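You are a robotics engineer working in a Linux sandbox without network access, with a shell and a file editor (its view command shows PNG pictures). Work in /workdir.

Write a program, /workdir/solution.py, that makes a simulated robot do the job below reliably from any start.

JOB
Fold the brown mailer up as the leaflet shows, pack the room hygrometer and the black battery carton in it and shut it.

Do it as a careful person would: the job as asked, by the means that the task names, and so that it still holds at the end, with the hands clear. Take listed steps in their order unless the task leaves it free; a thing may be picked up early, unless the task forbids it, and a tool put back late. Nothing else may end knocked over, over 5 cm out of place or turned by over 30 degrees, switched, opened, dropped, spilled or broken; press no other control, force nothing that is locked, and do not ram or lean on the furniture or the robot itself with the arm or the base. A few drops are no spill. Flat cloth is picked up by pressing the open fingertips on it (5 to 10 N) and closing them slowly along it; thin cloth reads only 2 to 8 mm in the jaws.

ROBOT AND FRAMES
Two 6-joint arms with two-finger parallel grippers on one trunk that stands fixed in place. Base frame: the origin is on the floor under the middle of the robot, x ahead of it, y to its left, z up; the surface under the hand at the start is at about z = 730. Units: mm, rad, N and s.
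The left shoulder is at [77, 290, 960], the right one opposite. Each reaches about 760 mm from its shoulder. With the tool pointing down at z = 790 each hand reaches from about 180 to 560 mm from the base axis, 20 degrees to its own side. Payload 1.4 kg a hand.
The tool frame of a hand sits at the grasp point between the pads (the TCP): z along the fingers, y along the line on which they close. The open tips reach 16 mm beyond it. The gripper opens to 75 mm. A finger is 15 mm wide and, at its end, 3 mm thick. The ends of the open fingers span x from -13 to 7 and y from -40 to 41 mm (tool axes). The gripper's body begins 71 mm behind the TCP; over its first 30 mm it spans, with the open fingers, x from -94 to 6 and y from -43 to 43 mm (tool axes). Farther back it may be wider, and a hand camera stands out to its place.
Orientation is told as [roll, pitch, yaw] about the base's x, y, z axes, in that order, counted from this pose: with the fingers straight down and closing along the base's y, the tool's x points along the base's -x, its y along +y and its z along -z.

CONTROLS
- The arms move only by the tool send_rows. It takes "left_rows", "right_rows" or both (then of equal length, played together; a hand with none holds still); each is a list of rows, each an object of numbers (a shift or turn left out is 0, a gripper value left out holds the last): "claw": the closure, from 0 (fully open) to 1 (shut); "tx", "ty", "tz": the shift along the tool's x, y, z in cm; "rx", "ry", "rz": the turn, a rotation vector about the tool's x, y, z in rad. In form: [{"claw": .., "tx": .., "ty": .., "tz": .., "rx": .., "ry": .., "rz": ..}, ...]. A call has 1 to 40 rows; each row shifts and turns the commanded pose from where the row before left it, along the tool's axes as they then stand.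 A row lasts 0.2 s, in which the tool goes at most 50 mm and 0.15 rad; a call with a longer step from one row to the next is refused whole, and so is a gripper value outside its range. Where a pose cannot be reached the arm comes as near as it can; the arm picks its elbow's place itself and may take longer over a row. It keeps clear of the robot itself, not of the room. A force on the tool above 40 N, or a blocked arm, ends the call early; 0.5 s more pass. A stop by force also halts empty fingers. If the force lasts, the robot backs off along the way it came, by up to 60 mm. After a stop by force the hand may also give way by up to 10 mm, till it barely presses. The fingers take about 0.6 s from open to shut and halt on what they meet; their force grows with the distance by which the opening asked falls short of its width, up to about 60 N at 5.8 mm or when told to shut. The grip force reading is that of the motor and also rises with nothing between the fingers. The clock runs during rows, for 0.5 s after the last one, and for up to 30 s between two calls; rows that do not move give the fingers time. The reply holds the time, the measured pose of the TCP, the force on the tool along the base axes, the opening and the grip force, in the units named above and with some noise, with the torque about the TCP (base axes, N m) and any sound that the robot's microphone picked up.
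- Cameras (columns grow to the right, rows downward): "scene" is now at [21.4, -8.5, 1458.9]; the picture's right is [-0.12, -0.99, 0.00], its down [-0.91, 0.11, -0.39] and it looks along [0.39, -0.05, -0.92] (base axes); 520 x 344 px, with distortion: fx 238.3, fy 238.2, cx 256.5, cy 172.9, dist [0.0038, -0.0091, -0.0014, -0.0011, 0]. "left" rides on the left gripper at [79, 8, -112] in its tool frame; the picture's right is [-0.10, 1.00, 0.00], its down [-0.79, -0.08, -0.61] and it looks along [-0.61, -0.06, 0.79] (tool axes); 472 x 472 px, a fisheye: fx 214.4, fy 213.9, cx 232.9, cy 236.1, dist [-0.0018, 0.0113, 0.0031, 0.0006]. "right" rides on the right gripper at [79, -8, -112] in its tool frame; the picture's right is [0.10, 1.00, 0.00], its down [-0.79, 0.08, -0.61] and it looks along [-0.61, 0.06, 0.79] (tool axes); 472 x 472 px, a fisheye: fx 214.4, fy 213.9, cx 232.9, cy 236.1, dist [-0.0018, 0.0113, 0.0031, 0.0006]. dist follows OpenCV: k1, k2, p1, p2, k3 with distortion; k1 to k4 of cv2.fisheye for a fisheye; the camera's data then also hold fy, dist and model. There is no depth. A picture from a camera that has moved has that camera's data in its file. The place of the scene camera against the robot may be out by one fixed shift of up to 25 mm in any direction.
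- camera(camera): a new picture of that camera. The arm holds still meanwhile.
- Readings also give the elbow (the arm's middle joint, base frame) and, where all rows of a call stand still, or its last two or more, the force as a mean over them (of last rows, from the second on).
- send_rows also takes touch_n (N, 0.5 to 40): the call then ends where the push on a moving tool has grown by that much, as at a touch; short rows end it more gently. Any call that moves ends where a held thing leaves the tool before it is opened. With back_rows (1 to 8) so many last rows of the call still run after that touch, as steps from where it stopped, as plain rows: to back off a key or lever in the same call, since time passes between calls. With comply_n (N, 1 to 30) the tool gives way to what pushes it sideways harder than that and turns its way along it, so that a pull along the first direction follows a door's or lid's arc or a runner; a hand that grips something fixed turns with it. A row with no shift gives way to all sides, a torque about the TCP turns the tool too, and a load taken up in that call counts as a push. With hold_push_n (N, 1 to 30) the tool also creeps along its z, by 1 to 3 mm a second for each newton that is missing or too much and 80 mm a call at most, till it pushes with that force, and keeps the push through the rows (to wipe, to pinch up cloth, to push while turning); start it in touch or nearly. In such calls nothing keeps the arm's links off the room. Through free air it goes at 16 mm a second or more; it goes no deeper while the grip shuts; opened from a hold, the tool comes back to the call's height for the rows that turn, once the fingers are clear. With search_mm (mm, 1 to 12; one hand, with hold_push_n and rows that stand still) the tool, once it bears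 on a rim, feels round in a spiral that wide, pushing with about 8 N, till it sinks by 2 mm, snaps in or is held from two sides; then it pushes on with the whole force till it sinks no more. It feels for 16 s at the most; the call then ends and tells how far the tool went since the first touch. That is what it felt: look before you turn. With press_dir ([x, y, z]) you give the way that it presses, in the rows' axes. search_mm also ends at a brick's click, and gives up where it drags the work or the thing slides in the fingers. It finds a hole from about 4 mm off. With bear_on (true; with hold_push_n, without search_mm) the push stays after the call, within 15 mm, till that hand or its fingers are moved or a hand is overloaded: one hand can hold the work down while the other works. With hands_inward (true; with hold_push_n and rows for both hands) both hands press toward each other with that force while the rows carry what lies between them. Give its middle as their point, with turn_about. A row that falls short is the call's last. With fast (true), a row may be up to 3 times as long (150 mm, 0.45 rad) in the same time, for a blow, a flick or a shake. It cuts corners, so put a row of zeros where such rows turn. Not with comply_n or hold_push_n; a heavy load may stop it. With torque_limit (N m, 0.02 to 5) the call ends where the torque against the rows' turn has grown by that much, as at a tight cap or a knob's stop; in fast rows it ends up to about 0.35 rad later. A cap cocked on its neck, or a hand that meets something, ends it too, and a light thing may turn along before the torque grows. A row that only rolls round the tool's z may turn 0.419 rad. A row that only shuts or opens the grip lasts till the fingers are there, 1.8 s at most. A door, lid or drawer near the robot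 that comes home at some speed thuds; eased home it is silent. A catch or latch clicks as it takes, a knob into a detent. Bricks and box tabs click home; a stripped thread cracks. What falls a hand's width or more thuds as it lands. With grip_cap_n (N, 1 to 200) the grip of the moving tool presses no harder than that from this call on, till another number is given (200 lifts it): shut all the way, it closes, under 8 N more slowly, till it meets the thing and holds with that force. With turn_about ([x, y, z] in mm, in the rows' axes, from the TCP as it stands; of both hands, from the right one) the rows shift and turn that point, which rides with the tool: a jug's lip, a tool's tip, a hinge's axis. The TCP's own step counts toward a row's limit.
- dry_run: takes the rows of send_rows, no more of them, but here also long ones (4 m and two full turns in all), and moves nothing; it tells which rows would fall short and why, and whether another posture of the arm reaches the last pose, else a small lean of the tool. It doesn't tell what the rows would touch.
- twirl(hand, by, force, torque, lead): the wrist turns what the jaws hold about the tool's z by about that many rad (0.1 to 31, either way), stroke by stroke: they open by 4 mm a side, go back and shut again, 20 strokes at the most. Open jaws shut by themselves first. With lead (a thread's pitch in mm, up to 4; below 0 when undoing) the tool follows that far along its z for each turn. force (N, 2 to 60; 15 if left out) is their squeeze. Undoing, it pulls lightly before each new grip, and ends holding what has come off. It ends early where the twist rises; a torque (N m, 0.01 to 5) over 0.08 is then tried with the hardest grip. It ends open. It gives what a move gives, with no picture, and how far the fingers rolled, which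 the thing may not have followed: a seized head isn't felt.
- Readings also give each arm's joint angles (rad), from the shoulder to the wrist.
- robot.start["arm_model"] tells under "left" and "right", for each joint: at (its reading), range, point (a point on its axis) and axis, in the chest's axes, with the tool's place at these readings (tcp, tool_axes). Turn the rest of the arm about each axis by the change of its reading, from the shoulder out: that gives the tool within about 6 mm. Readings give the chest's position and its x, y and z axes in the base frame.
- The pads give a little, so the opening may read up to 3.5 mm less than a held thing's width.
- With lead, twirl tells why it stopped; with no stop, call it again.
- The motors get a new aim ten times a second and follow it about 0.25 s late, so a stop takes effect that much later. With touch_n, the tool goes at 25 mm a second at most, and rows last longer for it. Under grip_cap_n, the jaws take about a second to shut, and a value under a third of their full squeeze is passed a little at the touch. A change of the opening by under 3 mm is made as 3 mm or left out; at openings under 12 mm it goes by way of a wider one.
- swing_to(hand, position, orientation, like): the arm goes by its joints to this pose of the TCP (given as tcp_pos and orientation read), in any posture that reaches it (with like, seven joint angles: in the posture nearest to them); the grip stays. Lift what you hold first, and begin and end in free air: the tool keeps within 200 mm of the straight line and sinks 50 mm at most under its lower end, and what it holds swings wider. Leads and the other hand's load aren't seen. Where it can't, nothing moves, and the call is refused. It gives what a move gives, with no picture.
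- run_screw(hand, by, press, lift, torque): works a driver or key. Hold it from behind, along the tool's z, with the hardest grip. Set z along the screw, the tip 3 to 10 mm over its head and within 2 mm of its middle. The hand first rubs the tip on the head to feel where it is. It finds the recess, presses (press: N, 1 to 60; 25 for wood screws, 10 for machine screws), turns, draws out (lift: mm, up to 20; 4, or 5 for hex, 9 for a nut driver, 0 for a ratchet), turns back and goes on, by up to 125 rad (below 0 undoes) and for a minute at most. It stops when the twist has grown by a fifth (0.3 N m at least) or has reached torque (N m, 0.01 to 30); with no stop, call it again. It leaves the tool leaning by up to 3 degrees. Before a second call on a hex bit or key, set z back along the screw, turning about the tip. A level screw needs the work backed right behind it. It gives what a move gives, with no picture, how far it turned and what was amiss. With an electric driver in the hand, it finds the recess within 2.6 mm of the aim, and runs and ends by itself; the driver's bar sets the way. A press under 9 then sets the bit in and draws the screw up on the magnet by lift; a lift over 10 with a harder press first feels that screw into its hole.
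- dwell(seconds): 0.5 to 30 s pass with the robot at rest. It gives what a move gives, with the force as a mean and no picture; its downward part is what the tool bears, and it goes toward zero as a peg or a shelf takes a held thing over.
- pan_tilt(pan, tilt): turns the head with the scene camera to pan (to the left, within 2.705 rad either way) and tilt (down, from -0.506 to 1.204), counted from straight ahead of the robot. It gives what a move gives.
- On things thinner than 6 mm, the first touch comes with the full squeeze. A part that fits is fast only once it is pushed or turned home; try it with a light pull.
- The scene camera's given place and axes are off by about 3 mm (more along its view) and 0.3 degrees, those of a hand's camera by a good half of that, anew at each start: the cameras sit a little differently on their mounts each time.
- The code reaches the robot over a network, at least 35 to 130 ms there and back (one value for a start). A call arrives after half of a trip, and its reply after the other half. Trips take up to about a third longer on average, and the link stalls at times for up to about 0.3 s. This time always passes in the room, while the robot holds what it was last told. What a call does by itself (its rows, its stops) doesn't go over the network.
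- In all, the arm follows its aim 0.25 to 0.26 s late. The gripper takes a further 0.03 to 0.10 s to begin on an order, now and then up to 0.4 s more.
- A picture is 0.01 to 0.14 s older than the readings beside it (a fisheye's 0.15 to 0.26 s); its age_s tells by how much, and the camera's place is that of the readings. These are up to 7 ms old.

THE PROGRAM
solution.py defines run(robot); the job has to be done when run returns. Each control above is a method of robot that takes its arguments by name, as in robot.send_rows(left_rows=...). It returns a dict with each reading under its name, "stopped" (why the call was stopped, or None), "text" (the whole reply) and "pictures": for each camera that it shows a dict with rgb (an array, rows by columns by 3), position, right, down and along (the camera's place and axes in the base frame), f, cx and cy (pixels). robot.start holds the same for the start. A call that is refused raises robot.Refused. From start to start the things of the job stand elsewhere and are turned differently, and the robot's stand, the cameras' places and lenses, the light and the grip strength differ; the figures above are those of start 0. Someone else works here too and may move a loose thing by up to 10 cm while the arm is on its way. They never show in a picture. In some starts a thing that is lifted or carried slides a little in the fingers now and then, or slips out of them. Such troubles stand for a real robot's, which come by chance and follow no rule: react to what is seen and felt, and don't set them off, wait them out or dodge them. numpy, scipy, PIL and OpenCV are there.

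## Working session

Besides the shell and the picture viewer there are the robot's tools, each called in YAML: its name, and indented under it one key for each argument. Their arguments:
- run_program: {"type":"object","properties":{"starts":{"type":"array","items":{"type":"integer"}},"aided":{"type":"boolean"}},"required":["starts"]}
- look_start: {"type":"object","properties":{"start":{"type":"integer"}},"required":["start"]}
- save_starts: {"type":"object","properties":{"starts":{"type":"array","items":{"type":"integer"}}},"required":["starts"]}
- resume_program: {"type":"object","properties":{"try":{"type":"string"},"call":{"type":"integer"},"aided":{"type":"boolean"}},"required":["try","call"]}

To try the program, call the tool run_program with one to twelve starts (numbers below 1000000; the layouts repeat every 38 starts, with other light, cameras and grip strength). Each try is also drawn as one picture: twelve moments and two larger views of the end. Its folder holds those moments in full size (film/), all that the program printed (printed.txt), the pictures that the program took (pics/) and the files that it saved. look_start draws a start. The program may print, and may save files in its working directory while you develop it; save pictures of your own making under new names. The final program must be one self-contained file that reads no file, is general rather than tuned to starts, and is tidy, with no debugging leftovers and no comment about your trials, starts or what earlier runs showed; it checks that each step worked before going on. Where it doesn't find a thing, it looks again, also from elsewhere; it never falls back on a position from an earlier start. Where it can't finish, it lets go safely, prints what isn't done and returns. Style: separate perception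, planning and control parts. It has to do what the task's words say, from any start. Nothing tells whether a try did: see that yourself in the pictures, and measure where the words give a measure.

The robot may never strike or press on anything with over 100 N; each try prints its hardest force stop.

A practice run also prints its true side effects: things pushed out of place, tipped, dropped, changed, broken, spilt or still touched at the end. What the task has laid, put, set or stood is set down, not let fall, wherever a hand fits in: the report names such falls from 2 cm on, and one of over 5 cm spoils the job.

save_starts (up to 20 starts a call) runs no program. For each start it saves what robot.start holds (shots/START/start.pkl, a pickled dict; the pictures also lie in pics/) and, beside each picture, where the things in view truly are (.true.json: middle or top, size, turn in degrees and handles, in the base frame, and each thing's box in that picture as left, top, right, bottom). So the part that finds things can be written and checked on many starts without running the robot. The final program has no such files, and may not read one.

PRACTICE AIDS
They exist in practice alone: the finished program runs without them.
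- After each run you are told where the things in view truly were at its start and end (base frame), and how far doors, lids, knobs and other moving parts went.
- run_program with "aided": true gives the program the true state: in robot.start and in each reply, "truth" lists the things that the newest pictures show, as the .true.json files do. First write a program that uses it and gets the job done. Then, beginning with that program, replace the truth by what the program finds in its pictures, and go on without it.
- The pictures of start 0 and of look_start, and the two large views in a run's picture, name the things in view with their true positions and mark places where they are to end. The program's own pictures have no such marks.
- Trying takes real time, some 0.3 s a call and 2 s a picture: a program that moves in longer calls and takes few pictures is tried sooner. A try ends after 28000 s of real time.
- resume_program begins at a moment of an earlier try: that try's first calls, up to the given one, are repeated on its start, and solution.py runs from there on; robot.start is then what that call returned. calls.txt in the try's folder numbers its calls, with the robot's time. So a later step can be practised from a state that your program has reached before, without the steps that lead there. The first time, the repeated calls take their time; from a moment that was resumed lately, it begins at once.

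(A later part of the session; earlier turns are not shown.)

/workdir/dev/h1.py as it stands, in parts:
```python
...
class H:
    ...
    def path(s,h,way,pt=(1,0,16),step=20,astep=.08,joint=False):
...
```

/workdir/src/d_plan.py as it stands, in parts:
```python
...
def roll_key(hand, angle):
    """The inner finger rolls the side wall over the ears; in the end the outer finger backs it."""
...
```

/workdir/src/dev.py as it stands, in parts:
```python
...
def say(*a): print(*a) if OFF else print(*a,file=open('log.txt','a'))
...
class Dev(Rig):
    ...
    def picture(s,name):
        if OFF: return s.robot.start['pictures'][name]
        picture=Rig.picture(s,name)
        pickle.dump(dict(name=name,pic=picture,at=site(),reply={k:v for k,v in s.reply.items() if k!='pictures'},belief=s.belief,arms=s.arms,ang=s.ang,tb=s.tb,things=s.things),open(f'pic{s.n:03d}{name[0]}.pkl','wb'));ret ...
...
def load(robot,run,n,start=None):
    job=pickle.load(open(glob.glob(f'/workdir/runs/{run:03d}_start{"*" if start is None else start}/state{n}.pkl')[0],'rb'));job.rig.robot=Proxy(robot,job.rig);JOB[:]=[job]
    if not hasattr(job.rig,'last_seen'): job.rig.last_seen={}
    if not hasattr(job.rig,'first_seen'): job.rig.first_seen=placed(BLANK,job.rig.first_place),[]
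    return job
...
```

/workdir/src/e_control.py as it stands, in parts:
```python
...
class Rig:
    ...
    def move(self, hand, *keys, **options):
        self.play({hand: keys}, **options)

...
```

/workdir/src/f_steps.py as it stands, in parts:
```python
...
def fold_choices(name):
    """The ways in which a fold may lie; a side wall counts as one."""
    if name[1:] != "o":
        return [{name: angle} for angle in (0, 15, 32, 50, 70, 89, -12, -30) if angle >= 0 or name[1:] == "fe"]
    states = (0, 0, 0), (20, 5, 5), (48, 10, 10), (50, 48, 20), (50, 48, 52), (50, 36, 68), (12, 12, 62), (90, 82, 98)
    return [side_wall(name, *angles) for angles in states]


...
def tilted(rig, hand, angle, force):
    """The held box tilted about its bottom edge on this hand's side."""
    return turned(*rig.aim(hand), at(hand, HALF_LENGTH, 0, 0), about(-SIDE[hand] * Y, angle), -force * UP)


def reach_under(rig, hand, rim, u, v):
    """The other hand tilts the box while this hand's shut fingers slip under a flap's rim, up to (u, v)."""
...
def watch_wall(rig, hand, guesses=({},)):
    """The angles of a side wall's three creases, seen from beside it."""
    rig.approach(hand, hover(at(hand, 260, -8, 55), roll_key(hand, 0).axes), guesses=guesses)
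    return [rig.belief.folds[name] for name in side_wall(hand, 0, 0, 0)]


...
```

```bash
cd /workdir && cp -r src src_bak_0510 && cat > solution.py <<'EOF'
import sys; sys.path.insert(0,'/workdir/src')
from dev import *
@guard
def run(robot):
    job=load(robot,125,246,3007); rig=job.rig; hand='left'; holder='right'
    watch_wall(rig, hand, [{}, *fold_choices("lo")])
    reach_under(rig, hand, 240, 215, -8)
    rig.move(holder, tilted(rig, holder, -3, 10))
    for a in (20,30,40,50,60):
        rig.move(hand, roll_key(hand,a))
        say('   lo',{k:rig.ang[k] for k in ('lo','lt','li')})
        if a in (20,40,60):
            for n in ('left',): cv2.imwrite(f'dbg{a}{n[0]}.png',rig.picture(n)['rgb'][...,::-1])
EOF
sed -n 1,110p src/a_geometry.py
```

```text
"""Folds the brown mailer, packs the hygrometer and the battery carton in it and shuts it.

Lengths are in mm and fold angles in degrees. The box frame lies on the table under the middle of
the mailer's bottom: u to the right, v toward the lid, z up.
"""
import re
from contextlib import suppress

import cv2
import numpy as np
from scipy.ndimage import gaussian_filter1d, maximum_filter1d
from scipy.optimize import least_squares
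from scipy.spatial.transform import Rotation

# ============================================================================================
# Geometry: rotations, the arms, the mailer
# ============================================================================================

rad, deg, norm = np.radians, np.degrees, np.linalg.norm


def vec(*values):
    return np.array(values, float)


def turn(rotvec):
    return cv2.Rodrigues(np.array(rotvec, float))[0]


def rotvec_of(matrix):
    return Rotation.from_matrix(matrix).as_rotvec()


def about(axis, angle):
    """The rotation by an angle in degrees."""
    return turn(np.array(axis, float) * rad(angle))


def wrapped(angle, period=360):
    return (angle + period / 2) % period - period / 2


X, Y, UP = np.eye(3)
TABLE_Z = 730.0
SIDE = {"left": 1.0, "right": -1.0}
OTHER = {"left": "right", "right": "left"}
TOOL_DOWN = np.diag([-1.0, 1.0, -1.0])
TOOL_IN_WRIST = np.array([[0, 0, 1.0], [0, 1, 0], [-1, 0, 0]])
WRIST = vec(44, 0, 166.3)
JOINT_LOW = vec(-2.583, -1.536, 0.42, -1.536, 0.035, -2.059)
JOINT_HIGH = vec(3.019, 2.059, 3.054, 1.536, 3.107, 2.059)
JOINT_STIFFNESS = vec(78, 75, 75, 15, 13, 10)
UPPER_ARM, FOREARM, FOREARM_KINK = 264.0, np.hypot(244.9, 60), np.arctan2(60, 244.9)


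def shoulder(hand):
    return vec(60, 300 * SIDE[hand], 960)


def chain(hand, q):
    """TCP, tool axes, and a point and the axis of each joint."""
    s = SIDE[hand]
    r1 = turn(-s * q[0] * UP)
    r2 = r1 @ turn(q[1] * Y)
    r3 = r2 @ turn((q[2] - np.pi / 2) * Y)
    r4 = r3 @ turn(q[3] * Y)
    r5 = r4 @ turn(s * (q[4] - np.pi / 2) * UP)
    r6 = r5 @ turn(-s * q[5] * X)
    links = [shoulder(hand), 20 * r1[:, 0], UPPER_ARM * r2[:, 2], r3 @ [244.9, 0, 60], 74 * r4[:, 0], np.zeros(3)]
    points = np.cumsum(links, axis=0)
    axes = np.array([-s * UP, r1[:, 1], r1[:, 1], r1[:, 1], s * r4[:, 2], -s * r5[:, 0]])
    return points[-1] + r6 @ TOOL_IN_WRIST @ WRIST, r6 @ TOOL_IN_WRIST, points, axes


def bend(hand, q, force, tip):
    """How far the soft joints give while a point of the tool pushes with this force."""
    p, axes, points, joints = chain(hand, q)
    return np.cross(joints, p + axes @ tip - points) @ force / 1000 / JOINT_STIFFNESS


def solve_joints(hand, p, axes):
    """The joint angles for a TCP pose, None if it is too far or too near."""
    s = SIDE[hand]
    wrist = p - axes @ WRIST - shoulder(hand)
    bearing = np.arctan2(wrist[1], wrist[0])
    r1 = turn(bearing * UP)
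    along, wrist = r1.T @ axes[:, 2], r1.T @ wrist
    pitch = (np.arctan2(-along[2], along[0]) + np.pi / 2) % (2 * np.pi) - np.pi / 2
    yaw = np.arcsin(np.clip(along[1], -1, 1))
    out, rise = wrist[0] - 20 - 74 * np.cos(pitch), wrist[2] + 74 * np.sin(pitch)
    span = np.hypot(out, rise)
    at_shoulder = (UPPER_ARM**2 + span**2 - FOREARM**2) / (2 * UPPER_ARM * span)
    at_elbow = (UPPER_ARM**2 + FOREARM**2 - span**2) / (2 * UPPER_ARM * FOREARM)
    if max(abs(at_shoulder), abs(at_elbow)) > 1:
        return None
    q2 = np.pi / 2 - np.arctan2(rise, out) - np.arccos(at_shoulder)
    q3 = np.pi - np.arccos(at_elbow) + FOREARM_KINK
    roll = (r1 @ turn(pitch * Y) @ turn(yaw * UP)).T @ axes @ TOOL_IN_WRIST.T
    return vec(-s * bearing, q2, q3, pitch - q2 - q3 + np.pi / 2, np.pi / 2 + s * yaw,
               -s * np.arctan2(roll[2, 1], roll[1, 1]))


def joint_margin(q, limits=(JOINT_LOW, JOINT_HIGH)):
    """How far the joints are from their limits, in rad; 200 mm of reach left in the elbow count as 1."""
    if q is None:
        return -1.0
    bends = vec(JOINT_LOW[2], q[2]) - FOREARM_KINK
    stretched, span = np.sqrt(UPPER_ARM**2 + FOREARM**2 + 2 * UPPER_ARM * FOREARM * np.cos(bends))
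    return min((q - limits[0]).min(), (limits[1] - q).min(), (stretched - span) / 200)
```

resume_program:
  try: "125_start3007"
  call: 246
  aided: true

```text
start 3007: the program ran to its end; ended at 489 s after 16 calls; force stops 0; side effects: pk box is still touched; pk box right front ear is still touched; pk box right back ear is still touched; pk box left inner is still touched; picture: runs/126_start3007/film.png
truly, at the start (base frame, mm): brown mailer middle [383.0, 107.0, 731.0], turned -93.0 degrees; room hygrometer middle [391.0, 439.0, 740.0], turned -163.0 degrees; brown mailer inside top [387.0, 106.0, 733.0], turned -93.0 degrees; black battery carton middle [382.0, -193.0, 738.0], turned -78.0 degrees; brown mailer right wall top middle [374.0, -68.0, 731.0], turned to 0.0 degrees (shut 90.0, open 0.0); brown mailer left wall top middle [392.0, 281.0, 731.0], turned to 0.0 degrees (shut 90.0, open 0.0); brown mailer left inner wall middle [394.0, 315.0, 731.0], turned to 0.0 degrees (shut 90.0, open 0.0); brown mailer right inner wall middle [372.0, -102.0, 731.0], turned to 0.0 degrees (shut 90.0, open 0.0); brown mailer right outer wall middle [375.0, -33.0, 731.0], turned to 0.0 degrees (shut 90.0, open 0.0); brown mailer left outer wall middle [391.0, 246.0, 731.0], turned to 0.0 degrees (shut 90.0, open 0.0); brown mailer right front ear middle [279.0, -23.0, 731.0], turned to -0.0 degrees (shut 90.0, open 0.0); brown mailer left front ear middle [294.0, 246.0, 731.0], turned to -0.0 degrees (shut 90.0, open 0.0); brown mailer left back ear middle [487.0, 236.0, 731.0], turned to 0.0 degrees (shut 90.0, open 0.0); brown mailer right back ear middle [472.0, -33.0, 731.0], turned to 0.0 degrees (shut 90.0, open 0.0); brown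 mailer front wall middle [285.0, 112.0, 731.0], turned to 0.0 degrees (shut 90.0, open 0.0); brown mailer back wall middle [481.0, 101.0, 731.0], turned to -0.0 degrees (shut 90.0, open 0.0)
truly, at the end (base frame, mm): brown mailer middle [348.0, 119.0, 731.0], turned -91.0 degrees; room hygrometer middle [391.0, 439.0, 740.0], turned -163.0 degrees; brown mailer inside top [352.0, 119.0, 733.0], turned -91.0 degrees; black battery carton middle [382.0, -193.0, 738.0], turned -78.0 degrees; brown mailer left inner wall middle [351.0, 291.0, 807.0], turned to 9.3 degrees (shut 90.0, open 0.0); brown mailer right front ear middle [308.0, 16.0, 764.0], turned to 91.6 degrees (shut 90.0, open 0.0); brown mailer right outer wall middle [346.0, -21.0, 732.0], turned to 0.8 degrees (shut 90.0, open 0.0); brown mailer right back ear middle [384.0, 14.0, 762.0], turned to 91.2 degrees (shut 90.0, open 0.0); brown mailer left wall top middle [351.0, 277.0, 776.0], turned to 16.0 degrees (shut 90.0, open 0.0); brown mailer right wall top middle [345.0, -56.0, 732.0], turned to 0.1 degrees (shut 90.0, open 0.0); brown mailer left outer wall middle [351.0, 251.0, 752.0], turned to 41.2 degrees (shut 90.0, open 0.0); brown mailer right inner wall middle [345.0, -90.0, 733.0], turned to 0.0 degrees (shut 90.0, open 0.0); brown mailer left lid wing middle [420.0, 239.0, 861.0], turned to 1.1 degrees (shut 90.0, open 0.0); brown mailer left front ear middle [311.0, 225.0, 764.0], turned to 90.7 degrees (shut 90.0, open 0.0); brown mailer front wall middle [280.0, 121.0, 763.0], turned to 85.8 degrees (shut 90.0, open 0.0); brown mailer left back ear middle [387.0, 226.0, 762.0], turned to 85.3 degrees (shut 90.0, open 0.0)
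truly, parts that move: brown mailer right wall top turns from 90 (shut) to 0 (open) degrees: 0 at the start, 0 to 0.1 on the way, 0.1 at the end; brown mailer left wall top turns from 90 (shut) to 0 (open) degrees: 0 at the start, 0 to 19 on the way, 16 at the end; brown mailer left inner wall turns from 90 (shut) to 0 (open) degrees: 0 at the start, 0 to 13.3 on the way, 9.3 at the end; brown mailer right inner wall turns from 90 (shut) to 0 (open) degrees: 0 at the start, 0 to 0 on the way, 0 at the end; brown mailer right outer wall turns from 90 (shut) to 0 (open) degrees: 0 at the start, 0 to 8.3 on the way, 0.8 at the end; brown mailer left outer wall turns from 90 (shut) to 0 (open) degrees: 0 at the start, 0 to 41.2 on the way, 41.2 at the end; brown mailer right front ear turns from 90 (shut) to 0 (open) degrees: -0 at the start, -6.8 to 172 on the way, 91.6 at the end; brown mailer left front ear turns from 90 (shut) to 0 (open) degrees: -0 at the start, -22.1 to 172 on the way, 90.7 at the end
```

```bash
cd /workdir && cut -c1-200 runs/126_start3007/log.txt; sed -n 110,179p src/a_geometry.py; python3 - <<'EOF'
import cv2,numpy as np
cv2.imwrite('/tmp/m.png',np.hstack([cv2.imread(f'/workdir/runs/126_start3007/dbg{a}l.png') for a in (20,40,60)]))
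EOF
```

```text
247 watch_wall:352 l -261,-11,52 e0,-3,-1 F2,-2,2 g75 box-1,2,1,y0   
248 LOOK l q0.58 c1 n65 s10,31,12,0,1 tip -260,-11,52 box-1,2,1,y0  ro~98(0) rt~88(0) ri~99(0) lbe~96(81) lt~2(1)/0.3 li~-2(0)/0.7
249 reach_under:232 l -265,-7,45 e0,1,0 F3,-2,1 g0/43 box-1,2,1,y0   
250 reach_under:234 l -269,-9,23 e1,-1,1 F3,-2,1 g0/42 box-1,2,1,y0   
251 reach_under:235 r 104,1,6 e-1,-1,3 F-4,2,4 g2/60 box0,2,16,y0,t8 ro=8  
252 reach_under:236 l -218,-10,8 e-3,-2,-3 F-2,0,-2 g0/44 box1,2,16,y0,t8   
253 reach_under:237 r 104,0,3 e-1,-2,0 F3,-3,13 g2/60 box0,3,1,y0 li=6 lo=12 lt=6 ro=1  
254 run:8 r 104,-1,3 e-1,-3,0 F6,-4,14 g2/60 box0,3,1,y0   
255 run:10 l -222,-6,32 e-1,2,-2 F0,0,-3 g0/43 box0,3,1,y0 lo=15 lt=8  
   lo {'lo': 15.1, 'lt': 7.6, 'li': 6.7}
257 run:10 l -216,-7,49 e-1,1,-2 F-3,2,-3 g0/44 box0,3,1,y0 lo=21  
   lo {'lo': 20.9, 'lt': 8.0, 'li': 7.1}
258 run:10 l -209,-6,62 e-2,2,-3 F-3,1,-3 g0/42 box0,3,1,y0 li=12 lo=23 lt=13  
   lo {'lo': 22.7, 'lt': 12.9, 'li': 11.5}
260 run:10 l -198,-7,77 e-2,1,-2 F-4,2,-3 g0/43 box0,2,1,y0 lo=26 lt=19  
   lo {'lo': 26.5, 'lt': 19.0, 'li': 13.3}
261 run:10 l -183,-7,93 e-1,1,0 F-3,3,-1 g11 box0,2,1,y0 lbe=85 li=9 lo=41 lt=16  
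   lo {'lo': 41.2, 'lt': 16.0, 'li': 9.3}
END 262 rt=0 lt=16 li=9 ri=0 ro=1 lo=41 rfe=92 lfe=91 lbe=85 rbe=91 F=86 B=89 lw=1 L=-1 rw=1 T=0


def read_pose(reply, hand):
    axes = Rotation.from_euler("xyz", reply[hand + "_orientation"]).as_matrix() @ TOOL_DOWN
    return vec(*reply[hand + "_tcp_pos"]), axes


def tool(yaw=0.0, lean_u=0.0, lean_v=0.0):
    """Tool axes in the box frame. At yaw 0 the camera is in front and the jaws close along u;
    the leans are the degrees by which the fingers point toward +u and +v."""
    return turn(rad(vec(lean_v, -lean_u, 0))) @ about(UP, yaw) @ np.array([[0, -1, 0], [-1, 0, 0], [0, 0, -1.0]])


CARD = 2.8
HALF_LENGTH, HALF_WIDTH, WALL, LID = 108.3, 66.5, 63.0, 129.6
EAR_U, WING_U = 104.9, 97.1


def die_line():
    """name -> (parent, outline on the flat blank). An outline runs anticlockwise and its panel
    hangs on the line from its last point to its first. F, B: front and back wall; L: lid; T: tuck
    flap; after l or r: fe, be: ears; o, t, i: outer wall, wall top, inner wall; w: lid wing."""
    panels = {
        "base": (None, [(-108.3, -66.5), (108.3, -66.5), (108.3, 66.5), (-108.3, 66.5)]),
        "F": ("base", [(-104.9, -66.5), (-104.9, -129.6), (-11, -129.6), (0, -119), (11, -129.6),
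                       (104.9, -129.6), (104.9, -66.5)]),
        "B": ("base", [(104.9, 66.5), (104.9, 129.4), (-104.9, 129.4), (-104.9, 66.5)]),
        "L": ("B", [(97.1, 129.4), (97.1, 259), (-97.1, 259), (-97.1, 129.4)]),
        "T": ("L", [(93, 259), (93, 294), (87, 309), (72, 315), (-72, 315), (-87, 309), (-93, 294), (-93, 259)]),
    }
    ear = [(104.9, 70), (165, 70), (168, 72), (168, 111), (143, 125), (104.9, 127.5)]
    right = {
        "be": ("B", ear),
        "fe": ("F", [(u, -v) for u, v in ear[::-1]]),
        "o": ("base", [(108.3, -67.8), (171.3, -67.8), (171.3, 67.8), (108.3, 67.8)]),
        "t": ("o", [(171.3, -64), (178.1, -64), (178.1, 64), (171.3, 64)]),
        "i": ("t", [(178.1, -64), (240, -62), (240, 62), (178.1, 64)]),
        "w": ("L", [(97.1, 131.5), (112, 136), (126, 146), (138, 160), (147, 177), (152, 195), (152, 233),
                    (97.1, 252)]),
    }
    for side, sign in (("r", 1), ("l", -1)):
        for name, (parent, outline) in right.items():
            mirrored = [(sign * u, v) for u, v in outline][::sign]
            panels[side + name] = (parent if parent in panels else side + parent, mirrored)
    return panels


PANELS = die_line()
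NAMES = list(PANELS)
INDEX = {name: i for i, name in enumerate(NAMES)}
FOLDS = NAMES[1:]


def panel_frames(folds):
    """Rotation and shift of each panel from the flat blank's middle plane into the box frame."""
    turns, shifts = [np.eye(3)], [UP * CARD / 2]
    for name in FOLDS:
        parent, outline = PANELS[name]
        a, b, k = vec(*outline[-1], 0), vec(*outline[0], 0), INDEX[parent]
        fold = about((b - a) / norm(b - a), folds.get(name, 0.0))
        turns.append(turns[k] @ fold)
        shifts.append(shifts[k] + turns[k] @ (a - fold @ a))
    return np.array(turns), np.array(shifts)


def on_panel(name, folds, u, v, off=0.0):
    """Where a point of the flat blank lies once folded; off is toward the inside of the box."""
    turns, shifts = panel_frames(folds)
    return turns[INDEX[name]] @ vec(u, v, off) + shifts[INDEX[name]]
```

View /tmp/m.png

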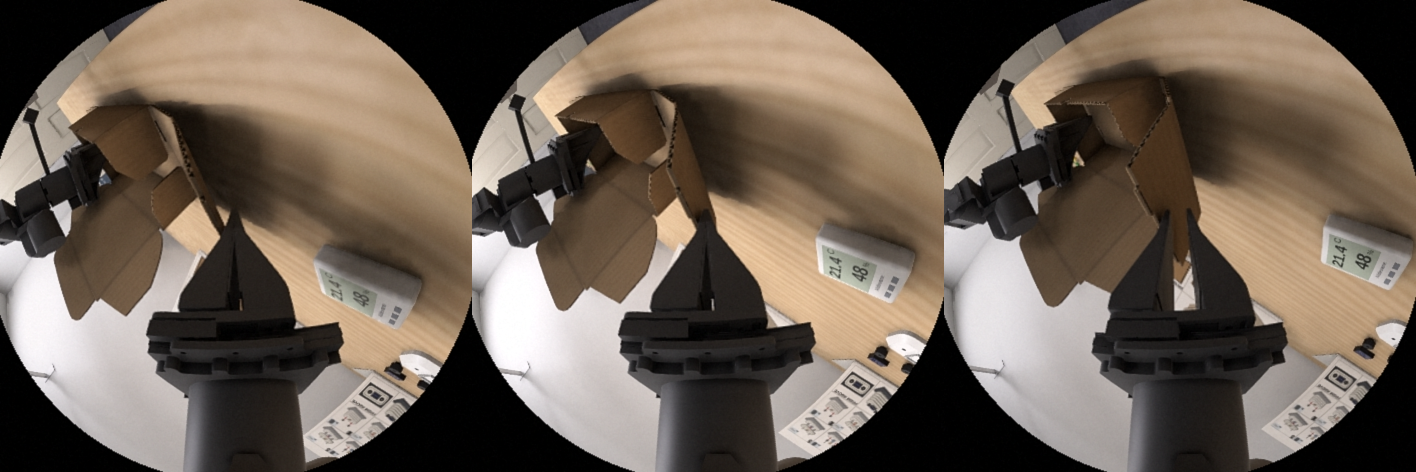

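```bash
cd /workdir && cat > dev/earstat.py <<'EOF'
import re,glob,sys
rows=[]
for f in sorted(glob.glob('/workdir/runs/*/log.txt')):
    n=int(f.split('/')[-2][:3])
    if n<int(sys.argv[1]): continue
    st={};first=None
    for l in open(f):
        for k,v in re.findall(r'\b([A-Za-z]+)=(-?\d+)',l): st[k]=int(v)
        m=re.match(r'\d+ roll_flat_w:\d+ ([lr]) (-?\d+),(-?\d+),(\d+)',l)
        if 'roll_wall' in l and 'mark' in l: first=dict(st)
        if m and first is not None and int(m[4])>80:
            s=m[1];rows.append((first.get(s+'be',-1),first.get(s+'fe',-1),st.get(s+'o'),st.get(s+'t'),st.get(s+'i'),s,f.split('/')[-2]));first=None
rows.sort(key=lambda r:min(r[:2]))
print(len(rows))
for r in rows[:45]: print(*r)
import numpy as np
print('high lt');[print(*r) for r in rows if r[3] and r[3]>13]
print(np.percentile([r[0] for r in rows if r[0]>0],[0,5,25,50,75,100]),np.percentile([r[1] for r in rows if r[1]>0],[0,5,25,50,75,100]))
EOF
python3 dev/earstat.py 80; grep -n 'lbe\|rbe' runs/125_start3007/log.txt | cut -c1-200 | head -24
```

```text
79
81 91 25 39 14 l 125_start3007
84 91 43 9 8 l 117_start63
84 88 44 9 8 l 118_start66
85 92 46 9 8 l 114_start29
85 90 45 9 8 l 117_start56
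86 88 48 9 8 r 114_start0
86 90 46 9 8 l 114_start15
86 89 47 9 8 r 114_start29
86 90 44 9 8 l 116_start41
91 86 47 8 8 r 116_start46
86 91 47 8 8 l 117_start57
86 91 44 9 8 r 118_start72
87 90 47 9 8 l 114_start0
87 90 44 9 8 l 114_start1
87 89 46 9 8 l 114_start31
89 87 47 9 8 r 114_start31
87 91 46 9 8 l 116_start46
87 90 46 9 8 r 116_start59
87 89 48 8 8 l 116_start59
87 90 46 9 8 l 117_start50
87 91 42 10 9 l 117_start60
87 91 47 9 8 l 118_start64
87 88 46 9 8 l 118_start71
87 92 48 8 8 r 118_start71
87 88 44 9 8 l 118_start75
88 90 45 9 9 r 114_start1
89 88 47 8 8 r 114_start15
88 90 48 8 8 r 116_start41
88 91 46 9 8 r 116_start42
90 88 48 9 8 l 116_start42
88 91 46 9 8 l 116_start45
88 91 48 8 8 r 117_start50
88 88 46 9 8 l 117_start51
88 90 45 9 8 l 117_start52
88 90 47 9 8 r 117_start56
88 91 47 9 8 l 117_start61
88 91 47 9 8 r 117_start61
88 90 46 9 8 r 117_start62
88 89 44 9 8 l 118_start60
88 91 47 9 8 l 125_start1041
89 91 47 9 8 r 116_start44
89 89 43 10 9 l 116_start48
89 92 46 9 8 l 116_start49
89 91 48 9 8 r 116_start49
89 89 45 9 8 r 117_start51
high lt
81 91 25 39 14 l 125_start3007
[81. 85. 87. 89. 90. 92.] [86. 88. 90. 91. 91. 92.]
150:130 reach_under:235 l -83,-65,33 e-6,3,0 F1,0,4 g2/60 box-9,4,15,y0,t6 lbe=4 lo=5  
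152:132 reach_under:237 l -76,-68,27 e-4,0,-1 F-4,-2,8 g2/60 box-7,3,3,y1,t1 F=91 lo=1 rbe=22  
153:133 fold_back_e:263 r 66,88,6 e-1,-3,-8 F1,-2,3 g0/43 box-7,3,1,y1 rbe=172  
154:134 fold_back_e:265 r 132,90,101 e-3,0,1 F-1,1,-1 g75 box-6,3,2,y1 lbe=1 rbe=90  
155:135 LOOK r q0.54 c12 n125 s31,20,16,19 tip 137,86,101 box-5,3,2,y1  rbe~90(90)/0.7
180:157 reach_under:237 r 79,-70,26 e3,-2,-2 F4,-3,11 g2/61 box6,0,4,y-1,t2 F=92 lbe=27 ro=1  
181:158 fold_back_e:263 l -63,90,12 e3,-2,-2 F0,1,2 g0/43 box6,0,1,y-1 F=90 lbe=156  
182:159 fold_back_e:265 l -132,90,103 e3,0,3 F0,1,0 g75 box6,0,2,y-1 lbe=80  
183:160 LOOK l q0.59 c3 n108 s50,42,37,43 tip -135,88,105 box5,0,2,y-1  lbe~80(80)/0.7
196:170 grip:18 r 103,90,42 e-2,-1,-1 F0,-2,2 g2/60 box0,0,2,y0 rbe=92  
200:174 LOOK l q0.62 c4 n104 tip -109,49,88 box0,-1,1,y-2  B~49(49) rbe~93(92)
201:175 hold_back_e:279 l -108,48,48 e-3,-3,1 F-1,-3,0 g10 box0,-1,1,y-2 lbe=83  
202:176 grip:18 l -104,50,48 e1,-1,1 F-1,-4,0 g2/60 box-2,-1,2,y-2 lbe=93  
206:178 let_go:25 l -102,59,107 e1,1,0 F0,1,-1 g75 box-2,-1,1,y-2 lbe=81  
210:182 let_go:25 r 101,-1,79 e-1,3,-2 F-3,2,-1 g75 box-3,-3,20,y-2,t16 B=17 L=-2 rbe=90 rfe=89 CLEAR 0,336,65 
213:185 LOOK s q0.41 c1 n147 at 337,114,-92 box-4,1,20,y0,t16  F~88(86)/0.7 B~54(1)/0.4 ro~4(0)/0.4 rt~0(-0)/0.3 ri~0(-0)/0.5 lbe~94(80) lo~4(0)/0.6 lt~-1(1)/0.0 li~-1(0)/0.5
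215:187 LOOK l q0.43 c4 n122 s6,-25,-27,-12,-10 tip -78,-39,209 box0,2,20,y-0,t16  F~82(86)/0.7 B~57(17) ro~2(0) rt~0(-0)/0.1 ri~-0(-0)/0.4 lbe~96(80) lt~0(1)/0.3 li~1(0)/0.5
216:187 LOOK l q0.54 c0 n136 s11,46,44,7,9 tip -78,-40,209 box0,2,20,y-0,t16  F~82(86) B~-1(17)/0.4 rt~0(-0)/0.2 ri~-0(-0)/0.4 lbe~96(80) lt~-0(1)/0.2 li~1(0)/0.4
217:187 LOOK l q0.58 c1 n116 s48,48,47,39,42 tip -78,-40,209 box0,2,20,y-0,t16  F~82(86) B~-1(17) rt~0(-0)/0.1 ri~-0(-0)/0.4 lbe~96(80) lo~81(0)/0.6 lt~81(1)/0.0 li~97(0)/0.5
220:190 LOOK r q0.50 c3 n125 s26,10,3,20,15 tip 107,-35,207 box-2,2,20,y-0,t16  F~81(86)/0.9 B~-1(17) rt~-0(-0)/0.4 ri~0(-0)/0.4 lbe~96(80) lo~82(0) lt~82(1)/0.0 li~99(0)/0.4
221:190 LOOK r q0.49 c1 n128 s30,30,27,-1,-1 tip 106,-35,207 box-2,2,20,y-0,t16  F~81(86) B~-1(17)/0.5 rt~-0(-0)/0.4 ri~0(-0)/0.4 lbe~96(80) lo~82(0) lt~82(1)/0.0 li~100(0)/0.4
222:190 LOOK r q0.55 c0 n97 s30,30,25,20,31 tip 107,-35,207 box-2,2,20,y-0,t16  F~81(86) B~-1(17) ro~95(0)/0.6 rt~82(-0)/0.0 ri~98(-0)/0.0 lbe~96(80) lo~82(0) lt~82(1)/0.0 li~100(0)/0.4
227:194 LOOK r q0.50 c2 n90 tip 103,86,79 box-2,2,20,y-0,t16  F~81(86) B~-0(17) ro~95(0) rt~82(-0)/0.0 ri~98(-0)/0.0 lbe~96(80) lo~82(0) lt~82(1)/0.0 li~101(0)/0.3
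229:196 grip:18 r 106,93,46 e1,2,2 F-2,3,0 g2/60 box2,3,20,y-0,t16 rbe=93  
```

```bash
cd /workdir && for r in 122_start1047 123_start2015 123_start2030 123_start2045 124_start3007 124_start3025; do echo $r; ls runs/$r | tr '\n' ' '; grep -n -i 'force\|stop' runs/$r/calls.txt | cut -c1-200 | head -3; done; head -c 1500 runs/122_start1047/calls.txt; grep -h 'stopped in' runs/11[4-9]*/log.txt runs/12*/log.txt | sed 's/^[0-9]* //' | awk '{print $1}' | sort | uniq -c | sort -rn
```

```text
122_start1047
calls.txt film film.png pics printed.txt solution.py 123_start2015
calls.txt film film.png pics printed.txt solution.py 123_start2030
calls.txt film film.png pics printed.txt solution.py 123_start2045
calls.txt film film.png pics printed.txt solution.py 124_start3007
calls.txt film film.png pics printed.txt solution.py 124_start3025
calls.txt film film.png pics printed.txt solution.py 1 3.2 s send_rows
2 4.3 s pan_tilt
3 4.4 s camera
4 18.1 s send_rows
5 18.1 s camera
6 18.4 s camera
7 21.0 s send_rows
8 26.2 s send_rows
9 27.8 s send_rows
10 30.8 s send_rows
11 30.9 s camera
12 31.1 s camera
13 35.5 s send_rows
14 35.5 s camera
15 35.7 s camera
16 38.2 s send_rows
17 41.8 s send_rows
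18 43.3 s send_rows
19 46.3 s send_rows
20 46.4 s camera
21 46.6 s camera
22 51.8 s send_rows
23 51.9 s camera
24 52.0 s camera
25 54.5 s send_rows
26 57.3 s send_rows
27 58.7 s send_rows
28 60.0 s send_rows
29 63.2 s send_rows
30 63.3 s camera
31 63.5 s camera
32 69.0 s send_rows
33 72.4 s send_rows
34 72.4 s camera
35 73.9 s send_rows
36 76.3 s send_rows
37 77.2 s send_rows
38 78.2 s send_rows
39 79.2 s send_rows
40 80.1 s send_rows
41 81.1 s send_rows
42 82.1 s send_rows
43 88.2 s send_rows
44 89.6 s send_rows
45 90.8 s send_rows
46 92.1 s send_rows
47 93.5 s send_rows
48 94.7 s send_rows
49 96.7 s send_rows
50 98.7 s send_rows
51 98.7 s camera
52 102.8 s send_rows
53 104.1 s send_rows
54 104.2 s camera
55 105.7 s send_rows
56 108.0 s send_rows
57 109.0 s send_rows
58 109.9 s send_rows
59 110.9 s send_rows
60 111.9 s send_rows
61 112.8 s send_rows
62 113.8 s send_rows
63 119.9 s send_rows
64 121.3 s send_rows
65 122.5 s send_rows
66 124.4 s send_rows
67 125.7 s send_rows
68 126.9 s send_rows
69 128.9 s send_rows
70 130.9 s send_rows
71 130.9 s camera
72 134.7 s send_rows
73 136.1 s send_rows
74 136.2 s camera
75 137.7 s send_rows
76 140.0 s send_rows
77 141.0 s send_rows
7     12 seat_wall:403
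     11 pinch_front:159
      9 seat_wall:405
      8 !!
      7 pinch:20
      4 TROUBLE
      3 pinch_front:162
      3 pinch_front:161
      2 pinch_front:152
      2 pinch:22
      2 hold_wing:576
      1 wedge_tuck:627
      1 wedge_tuck:625
      1 seat_wall:410
      1 roll_flat_w:368
      1 roll_flat_w:365
      1 reach_under:237
      1 put_in:519
      1 put_in:517
      1 put_in:515
      1 pinch_front:156
      1 pinch_front:148
      1 clamp_ears:320
      1 catch_up:99
```

```bash
cd /workdir && grep -h 'stopped in' runs/11[4-9]*/log.txt runs/12*/log.txt | cut -c1-220 | head -40; grep -h -A0 -B2 'LOOK.*be~' runs/11[4-8]*/log.txt | grep -A1 'fold_back_e' | grep LOOK | grep -o '[lr]be~[-0-9]*([-0-9]*)/[0-9.]*' | sed 's/[lr]be~//' | tr '\n' ' '; echo; grep -h 'fold_back_e' runs/11[4-8]*/log.txt | grep -o ' e[-0-9,]* .*be=1[5-7][0-9]' | sed 's/ F[-0-9,]* g.*be=/ /; s/ r[-0-9,]*//' | tr '\n' ';'
```

```text
164 pinch_front:148 l -76,-55,5 e6,-1,5 r-3,-3,-2 F-3,0,8 g53 box3,4,2,y3 F=2 CLEAR -21,490,46 ['stopped in row 2 (left hand): the force on the tool passed i']
455 seat_wall:405 r 99,-7,22 e-5,1,4 F0,1,1 g11 box-7,4,1,y0 ri=99 rt=80  ['stopped in row 6 (right hand): the held thing left the tool;']
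222 seat_wall:405 l -103,-10,21 e1,-2,3 F0,0,0 g14 box-3,5,2,y-0 li=109 lt=69  ['stopped in row 6 (left hand): the held thing left the tool; ']
361 seat_wall:405 l -101,-7,22 e4,1,4 F1,0,1 g8/48 box3,11,2,y-2 F=88 li=109 lt=72  ['stopped in row 6 (left hand): the held thing left the tool; ']
518 seat_wall:405 r 99,-7,22 e-5,1,4 F0,0,0 g14 box-3,4,2,y-1 ri=109 rt=70  ['stopped in row 6 (right hand): the held thing left the tool;']
275 put_in:515 r 196,-10,45 e21,-3,-39 F0,0,-2 g32 box-1,8,1,y-0  [carton 261,18,8,y-90]  ['stopped in row 21 (right hand): the held thing left the tool']
!! Trouble in packing the battery carton: stopped in row 21 (right hand): the held thing left the tool; the commanded pose is now the measured one ['pack_carton:146', 'pack:139', 'put_in:515', 'move:194']
235 seat_wall:403 r 100,-8,22 e-4,0,4 F0,1,0 g14 box0,5,2,y0 ri=109 rt=70  ['stopped in row 6 (right hand): the held thing left the tool;']
58 pinch_front:159 l -87,-48,6 e-3,12,3 r5,0,-4 F-1,1,5 g13/14 box3,18,4,y-1,t2 B=2 F=110  ['stopped in row 3 (left hand): the force on the tool passed i']
206 seat_wall:403 l -97,-8,15 e8,0,-3 F1,-1,1 g22 box3,7,1,y0 li=90 lt=79  ['stopped in row 4 (left hand): the held thing left the tool; ']
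385 hold_wing:576 l -83,17,51 e14,-4,12 r1,-2,-4 F-1,0,5 g0/45 box48,8,1,y1   ['stopped in row 9 (left hand): the arm was blocked (hand on s']
386 hold_wing:576 l -83,17,51 e14,-4,12 r1,-2,-4 F1,-1,5 g0/46 r 509,-118,238 e-2,-1,-2 F0,0,0 g75 box48,8,1,y1   ['stopped in row 4 (left hand): the arm was blocked (hand on s']
!! Trouble in shutting the lid: stopped in row 4 (left hand): the arm was blocked (hand on something outside); the commanded pose is now the measured one ['shut:162', 'hold_wing:576', 'trim:200', 'move:194']
221 seat_wall:403 l -97,-7,20 e7,1,2 F0,0,0 g22 box5,6,1,y-1 li=82 lt=84  ['stopped in row 4 (left hand): the held thing left the tool; ']
211 seat_wall:403 l -100,-8,22 e4,0,4 F1,0,0 g14 box1,4,2,y-1 li=109 lt=70  ['stopped in row 6 (left hand): the held thing left the tool; ']
241 roll_flat_w:365 r 89,-8,17 e-3,0,-1 F1,-1,0 g18 box1,7,2,y-0 ri=96 rt=75  ['stopped in row 7 (right hand): the held thing left the tool;']
245 seat_wall:403 r 100,-8,16 e-5,0,-2 F1,0,1 g16/6 box1,6,2,y-0 ri=100 rt=73  ['stopped in row 5 (right hand): the held thing left the tool;']
246 seat_wall:403 l -104,-5,17 e1,2,3 F0,-1,0 g8/57 r 101,-8,16 e-3,0,-2 F2,0,0 g11 box0,6,2,y-0 ri=109 rt=69  ['stopped in row 2 (right hand): the held thing left the tool;']
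30 catch_up:99 l 193,-90,0 e-3,21,1 r4,1,0 F0,0,1 g0/39 r 38,139,18 e-22,-13,20 r-2,5,-8 F11,1,10 g0/3 box-35,6,2,y7  CLEAR 31,91,0 ['stopped in row 4 (right hand): the force on the tool passed ']
109 pinch_front:162 r 82,-58,0 e-2,2,-68 r-40,1,2 F0,1,2 g56 box-5,10,1,y0 F=67  ['stopped in row 4 (right hand): the force on the tool passed ']
151 pinch_front:159 r 83,-65,4 e-1,-4,5 F2,0,5 g59/3 box-5,7,2,y-0 F=40  ['stopped in row 3 (right hand): the force on the tool passed ']
232 pinch_front:159 r 84,-67,5 e0,-6,6 r18,1,1 F1,1,4 g58/4 box-2,8,1,y0 F=39  ['stopped in row 1 (right hand): the force on the tool passed ']
364 pinch_front:159 r 84,-64,5 e0,-4,6 F0,1,4 g59/2 box-5,7,2,y0 F=40  ['stopped in row 3 (right hand): the force on the tool passed ']
411 pinch_front:159 r 84,-64,5 e0,-4,6 F0,2,5 g54/4 box-5,9,1,y0 F=52  ['stopped in row 3 (right hand): the force on the tool passed ']
79 pinch_front:162 l -86,-52,-8 e-2,9,-79 r-41,0,0 F-2,-3,2 g38 box2,-2,1,y-0 F=99  ['stopped in row 3 (left hand): the force on the tool passed i']
241 seat_wall:403 r 104,-8,21 e0,0,3 F0,1,0 g16 box-1,4,2,y-0 ri=100 rt=79  ['stopped in row 5 (right hand): the held thing left the tool;']
268 put_in:517 l -301,-30,36 e-126,-23,-48 F-1,-1,1 g33 box-1,0,1,y0  [ometer -384,-50,10,y-82]  ['stopped in row 11 (left hand): the held thing left the tool;']
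!! Trouble in packing the hygrometer: stopped in row 11 (left hand): the held thing left the tool; the commanded pose is now the measured one ['pack_hygrometer:143', 'pack:139', 'put_in:517', 'move:194']
208 seat_wall:403 r 103,-11,21 e-2,-3,3 F1,1,1 g14 box-4,6,2,y-0 ri=109 rt=69  ['stopped in row 6 (right hand): the held thing left the tool;']
256 seat_wall:403 r 101,-9,21 e-3,-1,3 F0,0,0 g11 box1,7,2,y0 ri=109 rt=69  ['stopped in row 6 (right hand): the held thing left the tool;']
8 pinch_front:152 l -87,-139,0 e-3,-3,0 F-1,1,5 g75 box3,-4,1,y0  CLEAR -8,587,14 ['stopped in row 9 (left hand): the force on the tool passed i']
33 pinch_front:159 l -86,-63,3 e-2,-2,0 F-2,0,9 g68 box5,-5,2,y0  CLEAR -14,601,27 ['stopped in row 4 (left hand): the force on the tool passed i']
52 pinch_front:156 l -88,-136,1 e-4,0,1 F-3,-2,7 g72 box3,-4,2,y-0   ['stopped in row 1 (left hand): the force on the tool passed i']
54 pinch_front:159 l -88,-65,3 e-4,-4,2 F-2,-1,8 g65/6 box4,-3,2,y1 F=5 CLEAR -10,599,29 ['stopped in row 4 (left hand): the arm was blocked (hand on s']
55 pinch_front:159 l -88,-65,3 e-4,-4,2 F-2,-2,8 g65/6 r 518,-457,241 e-4,-2,1 F-1,1,0 g75 box4,-3,2,y1  CLEAR -10,599,17 ['stopped in row 4 (left hand): the arm was blocked (hand on s']
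!! Trouble in raising the front wall: stopped in row 4 (left hand): the arm was blocked (hand on something outside); the commanded pose is now the measured one ['raise_front:62', 'pinch_front:159', 'move:194', 'play:176'
119 pinch_front:162 l -88,-64,6 e-4,-3,-65 r-38,1,0 F-1,-1,4 g74 box5,0,2,y-0 F=35  ['stopped in row 4 (left hand): the force on the tool passed i']
126 pinch_front:152 l -82,-121,3 e2,3,3 F-3,0,6 g63 box7,5,16,y1,t12   ['stopped in row 8 (left hand): the force on the tool passed i']
224 seat_wall:403 l -102,-9,19 e2,-1,1 F0,-1,-1 g11 box2,4,1,y-1 li=109 lt=69  ['stopped in row 6 (left hand): the held thing left the tool; ']
255 seat_wall:403 r 99,-9,20 e-5,-1,2 F1,0,0 g14 box-1,3,2,y1 ri=109 rt=70  ['stopped in row 6 (right hand): the held thing left the tool;']
86(86)/0.7 86(87)/0.7 86(86)/0.7 87(88)/0.7 88(89)/0.7 85(86)/0.7 86(86)/0.7 84(85)/0.7 89(89)/0.7 85(86)/0.7 90(89)/0.7 88(90)/0.7 90(88)/0.7 85(86)/0.7 89(90)/0.7 87(88)/0.7 89(88)/0.7 89(91)/0.7 89(90)/0.7 86(88)/0.7 90(91)/0.7 87(87)/0.7 89(90)/0.7 88(90)/0.7 91(91)/0.7 1(1)/0.6 87(89)/0.7 88(89)/0.7 87(89)/0.7 86(87)/0.7 87(87)/0.7 87(88)/0.7 86(87)/0.7 89(89)/0.7 87(88)/0.7 90(91)/0.7 87(88)/0.7 89(89)/0.7 89(90)/0.7 88(88)/0.7 84(85)/0.7 85(86)/0.7 89(89)/0.7 89(89)/0.7 87(89)/0.7 92(91)/0.7 86(87)/0.7 88(88)/0.7 86(88)/0.7 90(90)/0.7 87(88)/0.7 90(90)/0.7 83(84)/0.7 90(90)/0.7 88(91)/0.7 89(89)/0.7 88(87)/0.7 90(91)/0.7 88(89)/0.7 89(90)/0.7 86(87)/0.7 90(90)/0.7 83(84)/0.7 89(89)/0.7 88(90)/0.7 89(90)/0.7 86(90)/0.7 87(87)/0.7 86(87)/0.7 87(86)/0.7 91(91)/0.7 89(90)/0.7 90(91)/0.7 91(90)/0.7 87(90)/0.7 90(91)/0.7 87(87)/0.7 
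 e-4,-1,-5 164; e6,2,-5 166; e3,-5,-3 165; e-1,-1,-6 169; e1,-1,-8 171; e4,-1,-4 164; e-2,-7,-7 164; e1,-5,-3 163; e-3,1,-5 170; e3,-4,-6 166; e-4,-2,-8 171; e1,-7,-9 172; e0,-4,-9 169; e4,-1,-3 164; e6,-4,-8 172; e-2,-5,-7 167; e0,-6,-7 167; e6,-3,-8 172; e-2,-2,-5 170; e5,-2,-7 168; e-2,-3,-8 172; e4,-4,-7 167; e-3,-2,-8 172; e7,-1,-7 172; e-3,0,-8 172; e3,-1,-9 169; e1,-5,-10 172; e5,-3,-7 170; e-1,2,-5 167; e-4,-3,-6 168; e-3,-5,-6 169; e2,-5,-6 166; e-4,0,-6 170; e3,2,-4 166; e-6,0,-7 172; e4,-2,-7 168; e-3,0,-5 170; e3,1,-8 172; e1,-1,-8 168; e5,-2,-2 162; e0,-3,-6 165; e-6,-4,-8 170; e-4,-3,-7 170; e3,-1,-6 169; e-3,-4,-8 172; e3,-2,-3 166; e0,-5,-7 169; e5,-2,-6 167; e6,0,-8 172; e-1,-4,-7 167; e-2,0,-8 172; e4,-1,-4 162; e-1,-7,-9 172; e6,1,-9 172; e0,-3,-8 170; e5,-1,-5 167; e5,2,-5 172; e-2,-3,-6 169; e-3,-4,-10 172; e2,-9,-8 167; e-1,1,-7 172; e3,-1,-4 162; e-4,-3,-8 172; e4,-2,-9 172; e-4,-4,-9 172; e2,-5,-9 172; e-1,-1,-6 166; e4,-2,-4 167; e-4,-2,-3 164; e2,0,-7 172; e4,-4,-9 172; e-4,-4,-8 172; e-7,-1,-8 172; e2,-6,-9 170; e-3,-1,-9 172; e4,1,-6 167;
```

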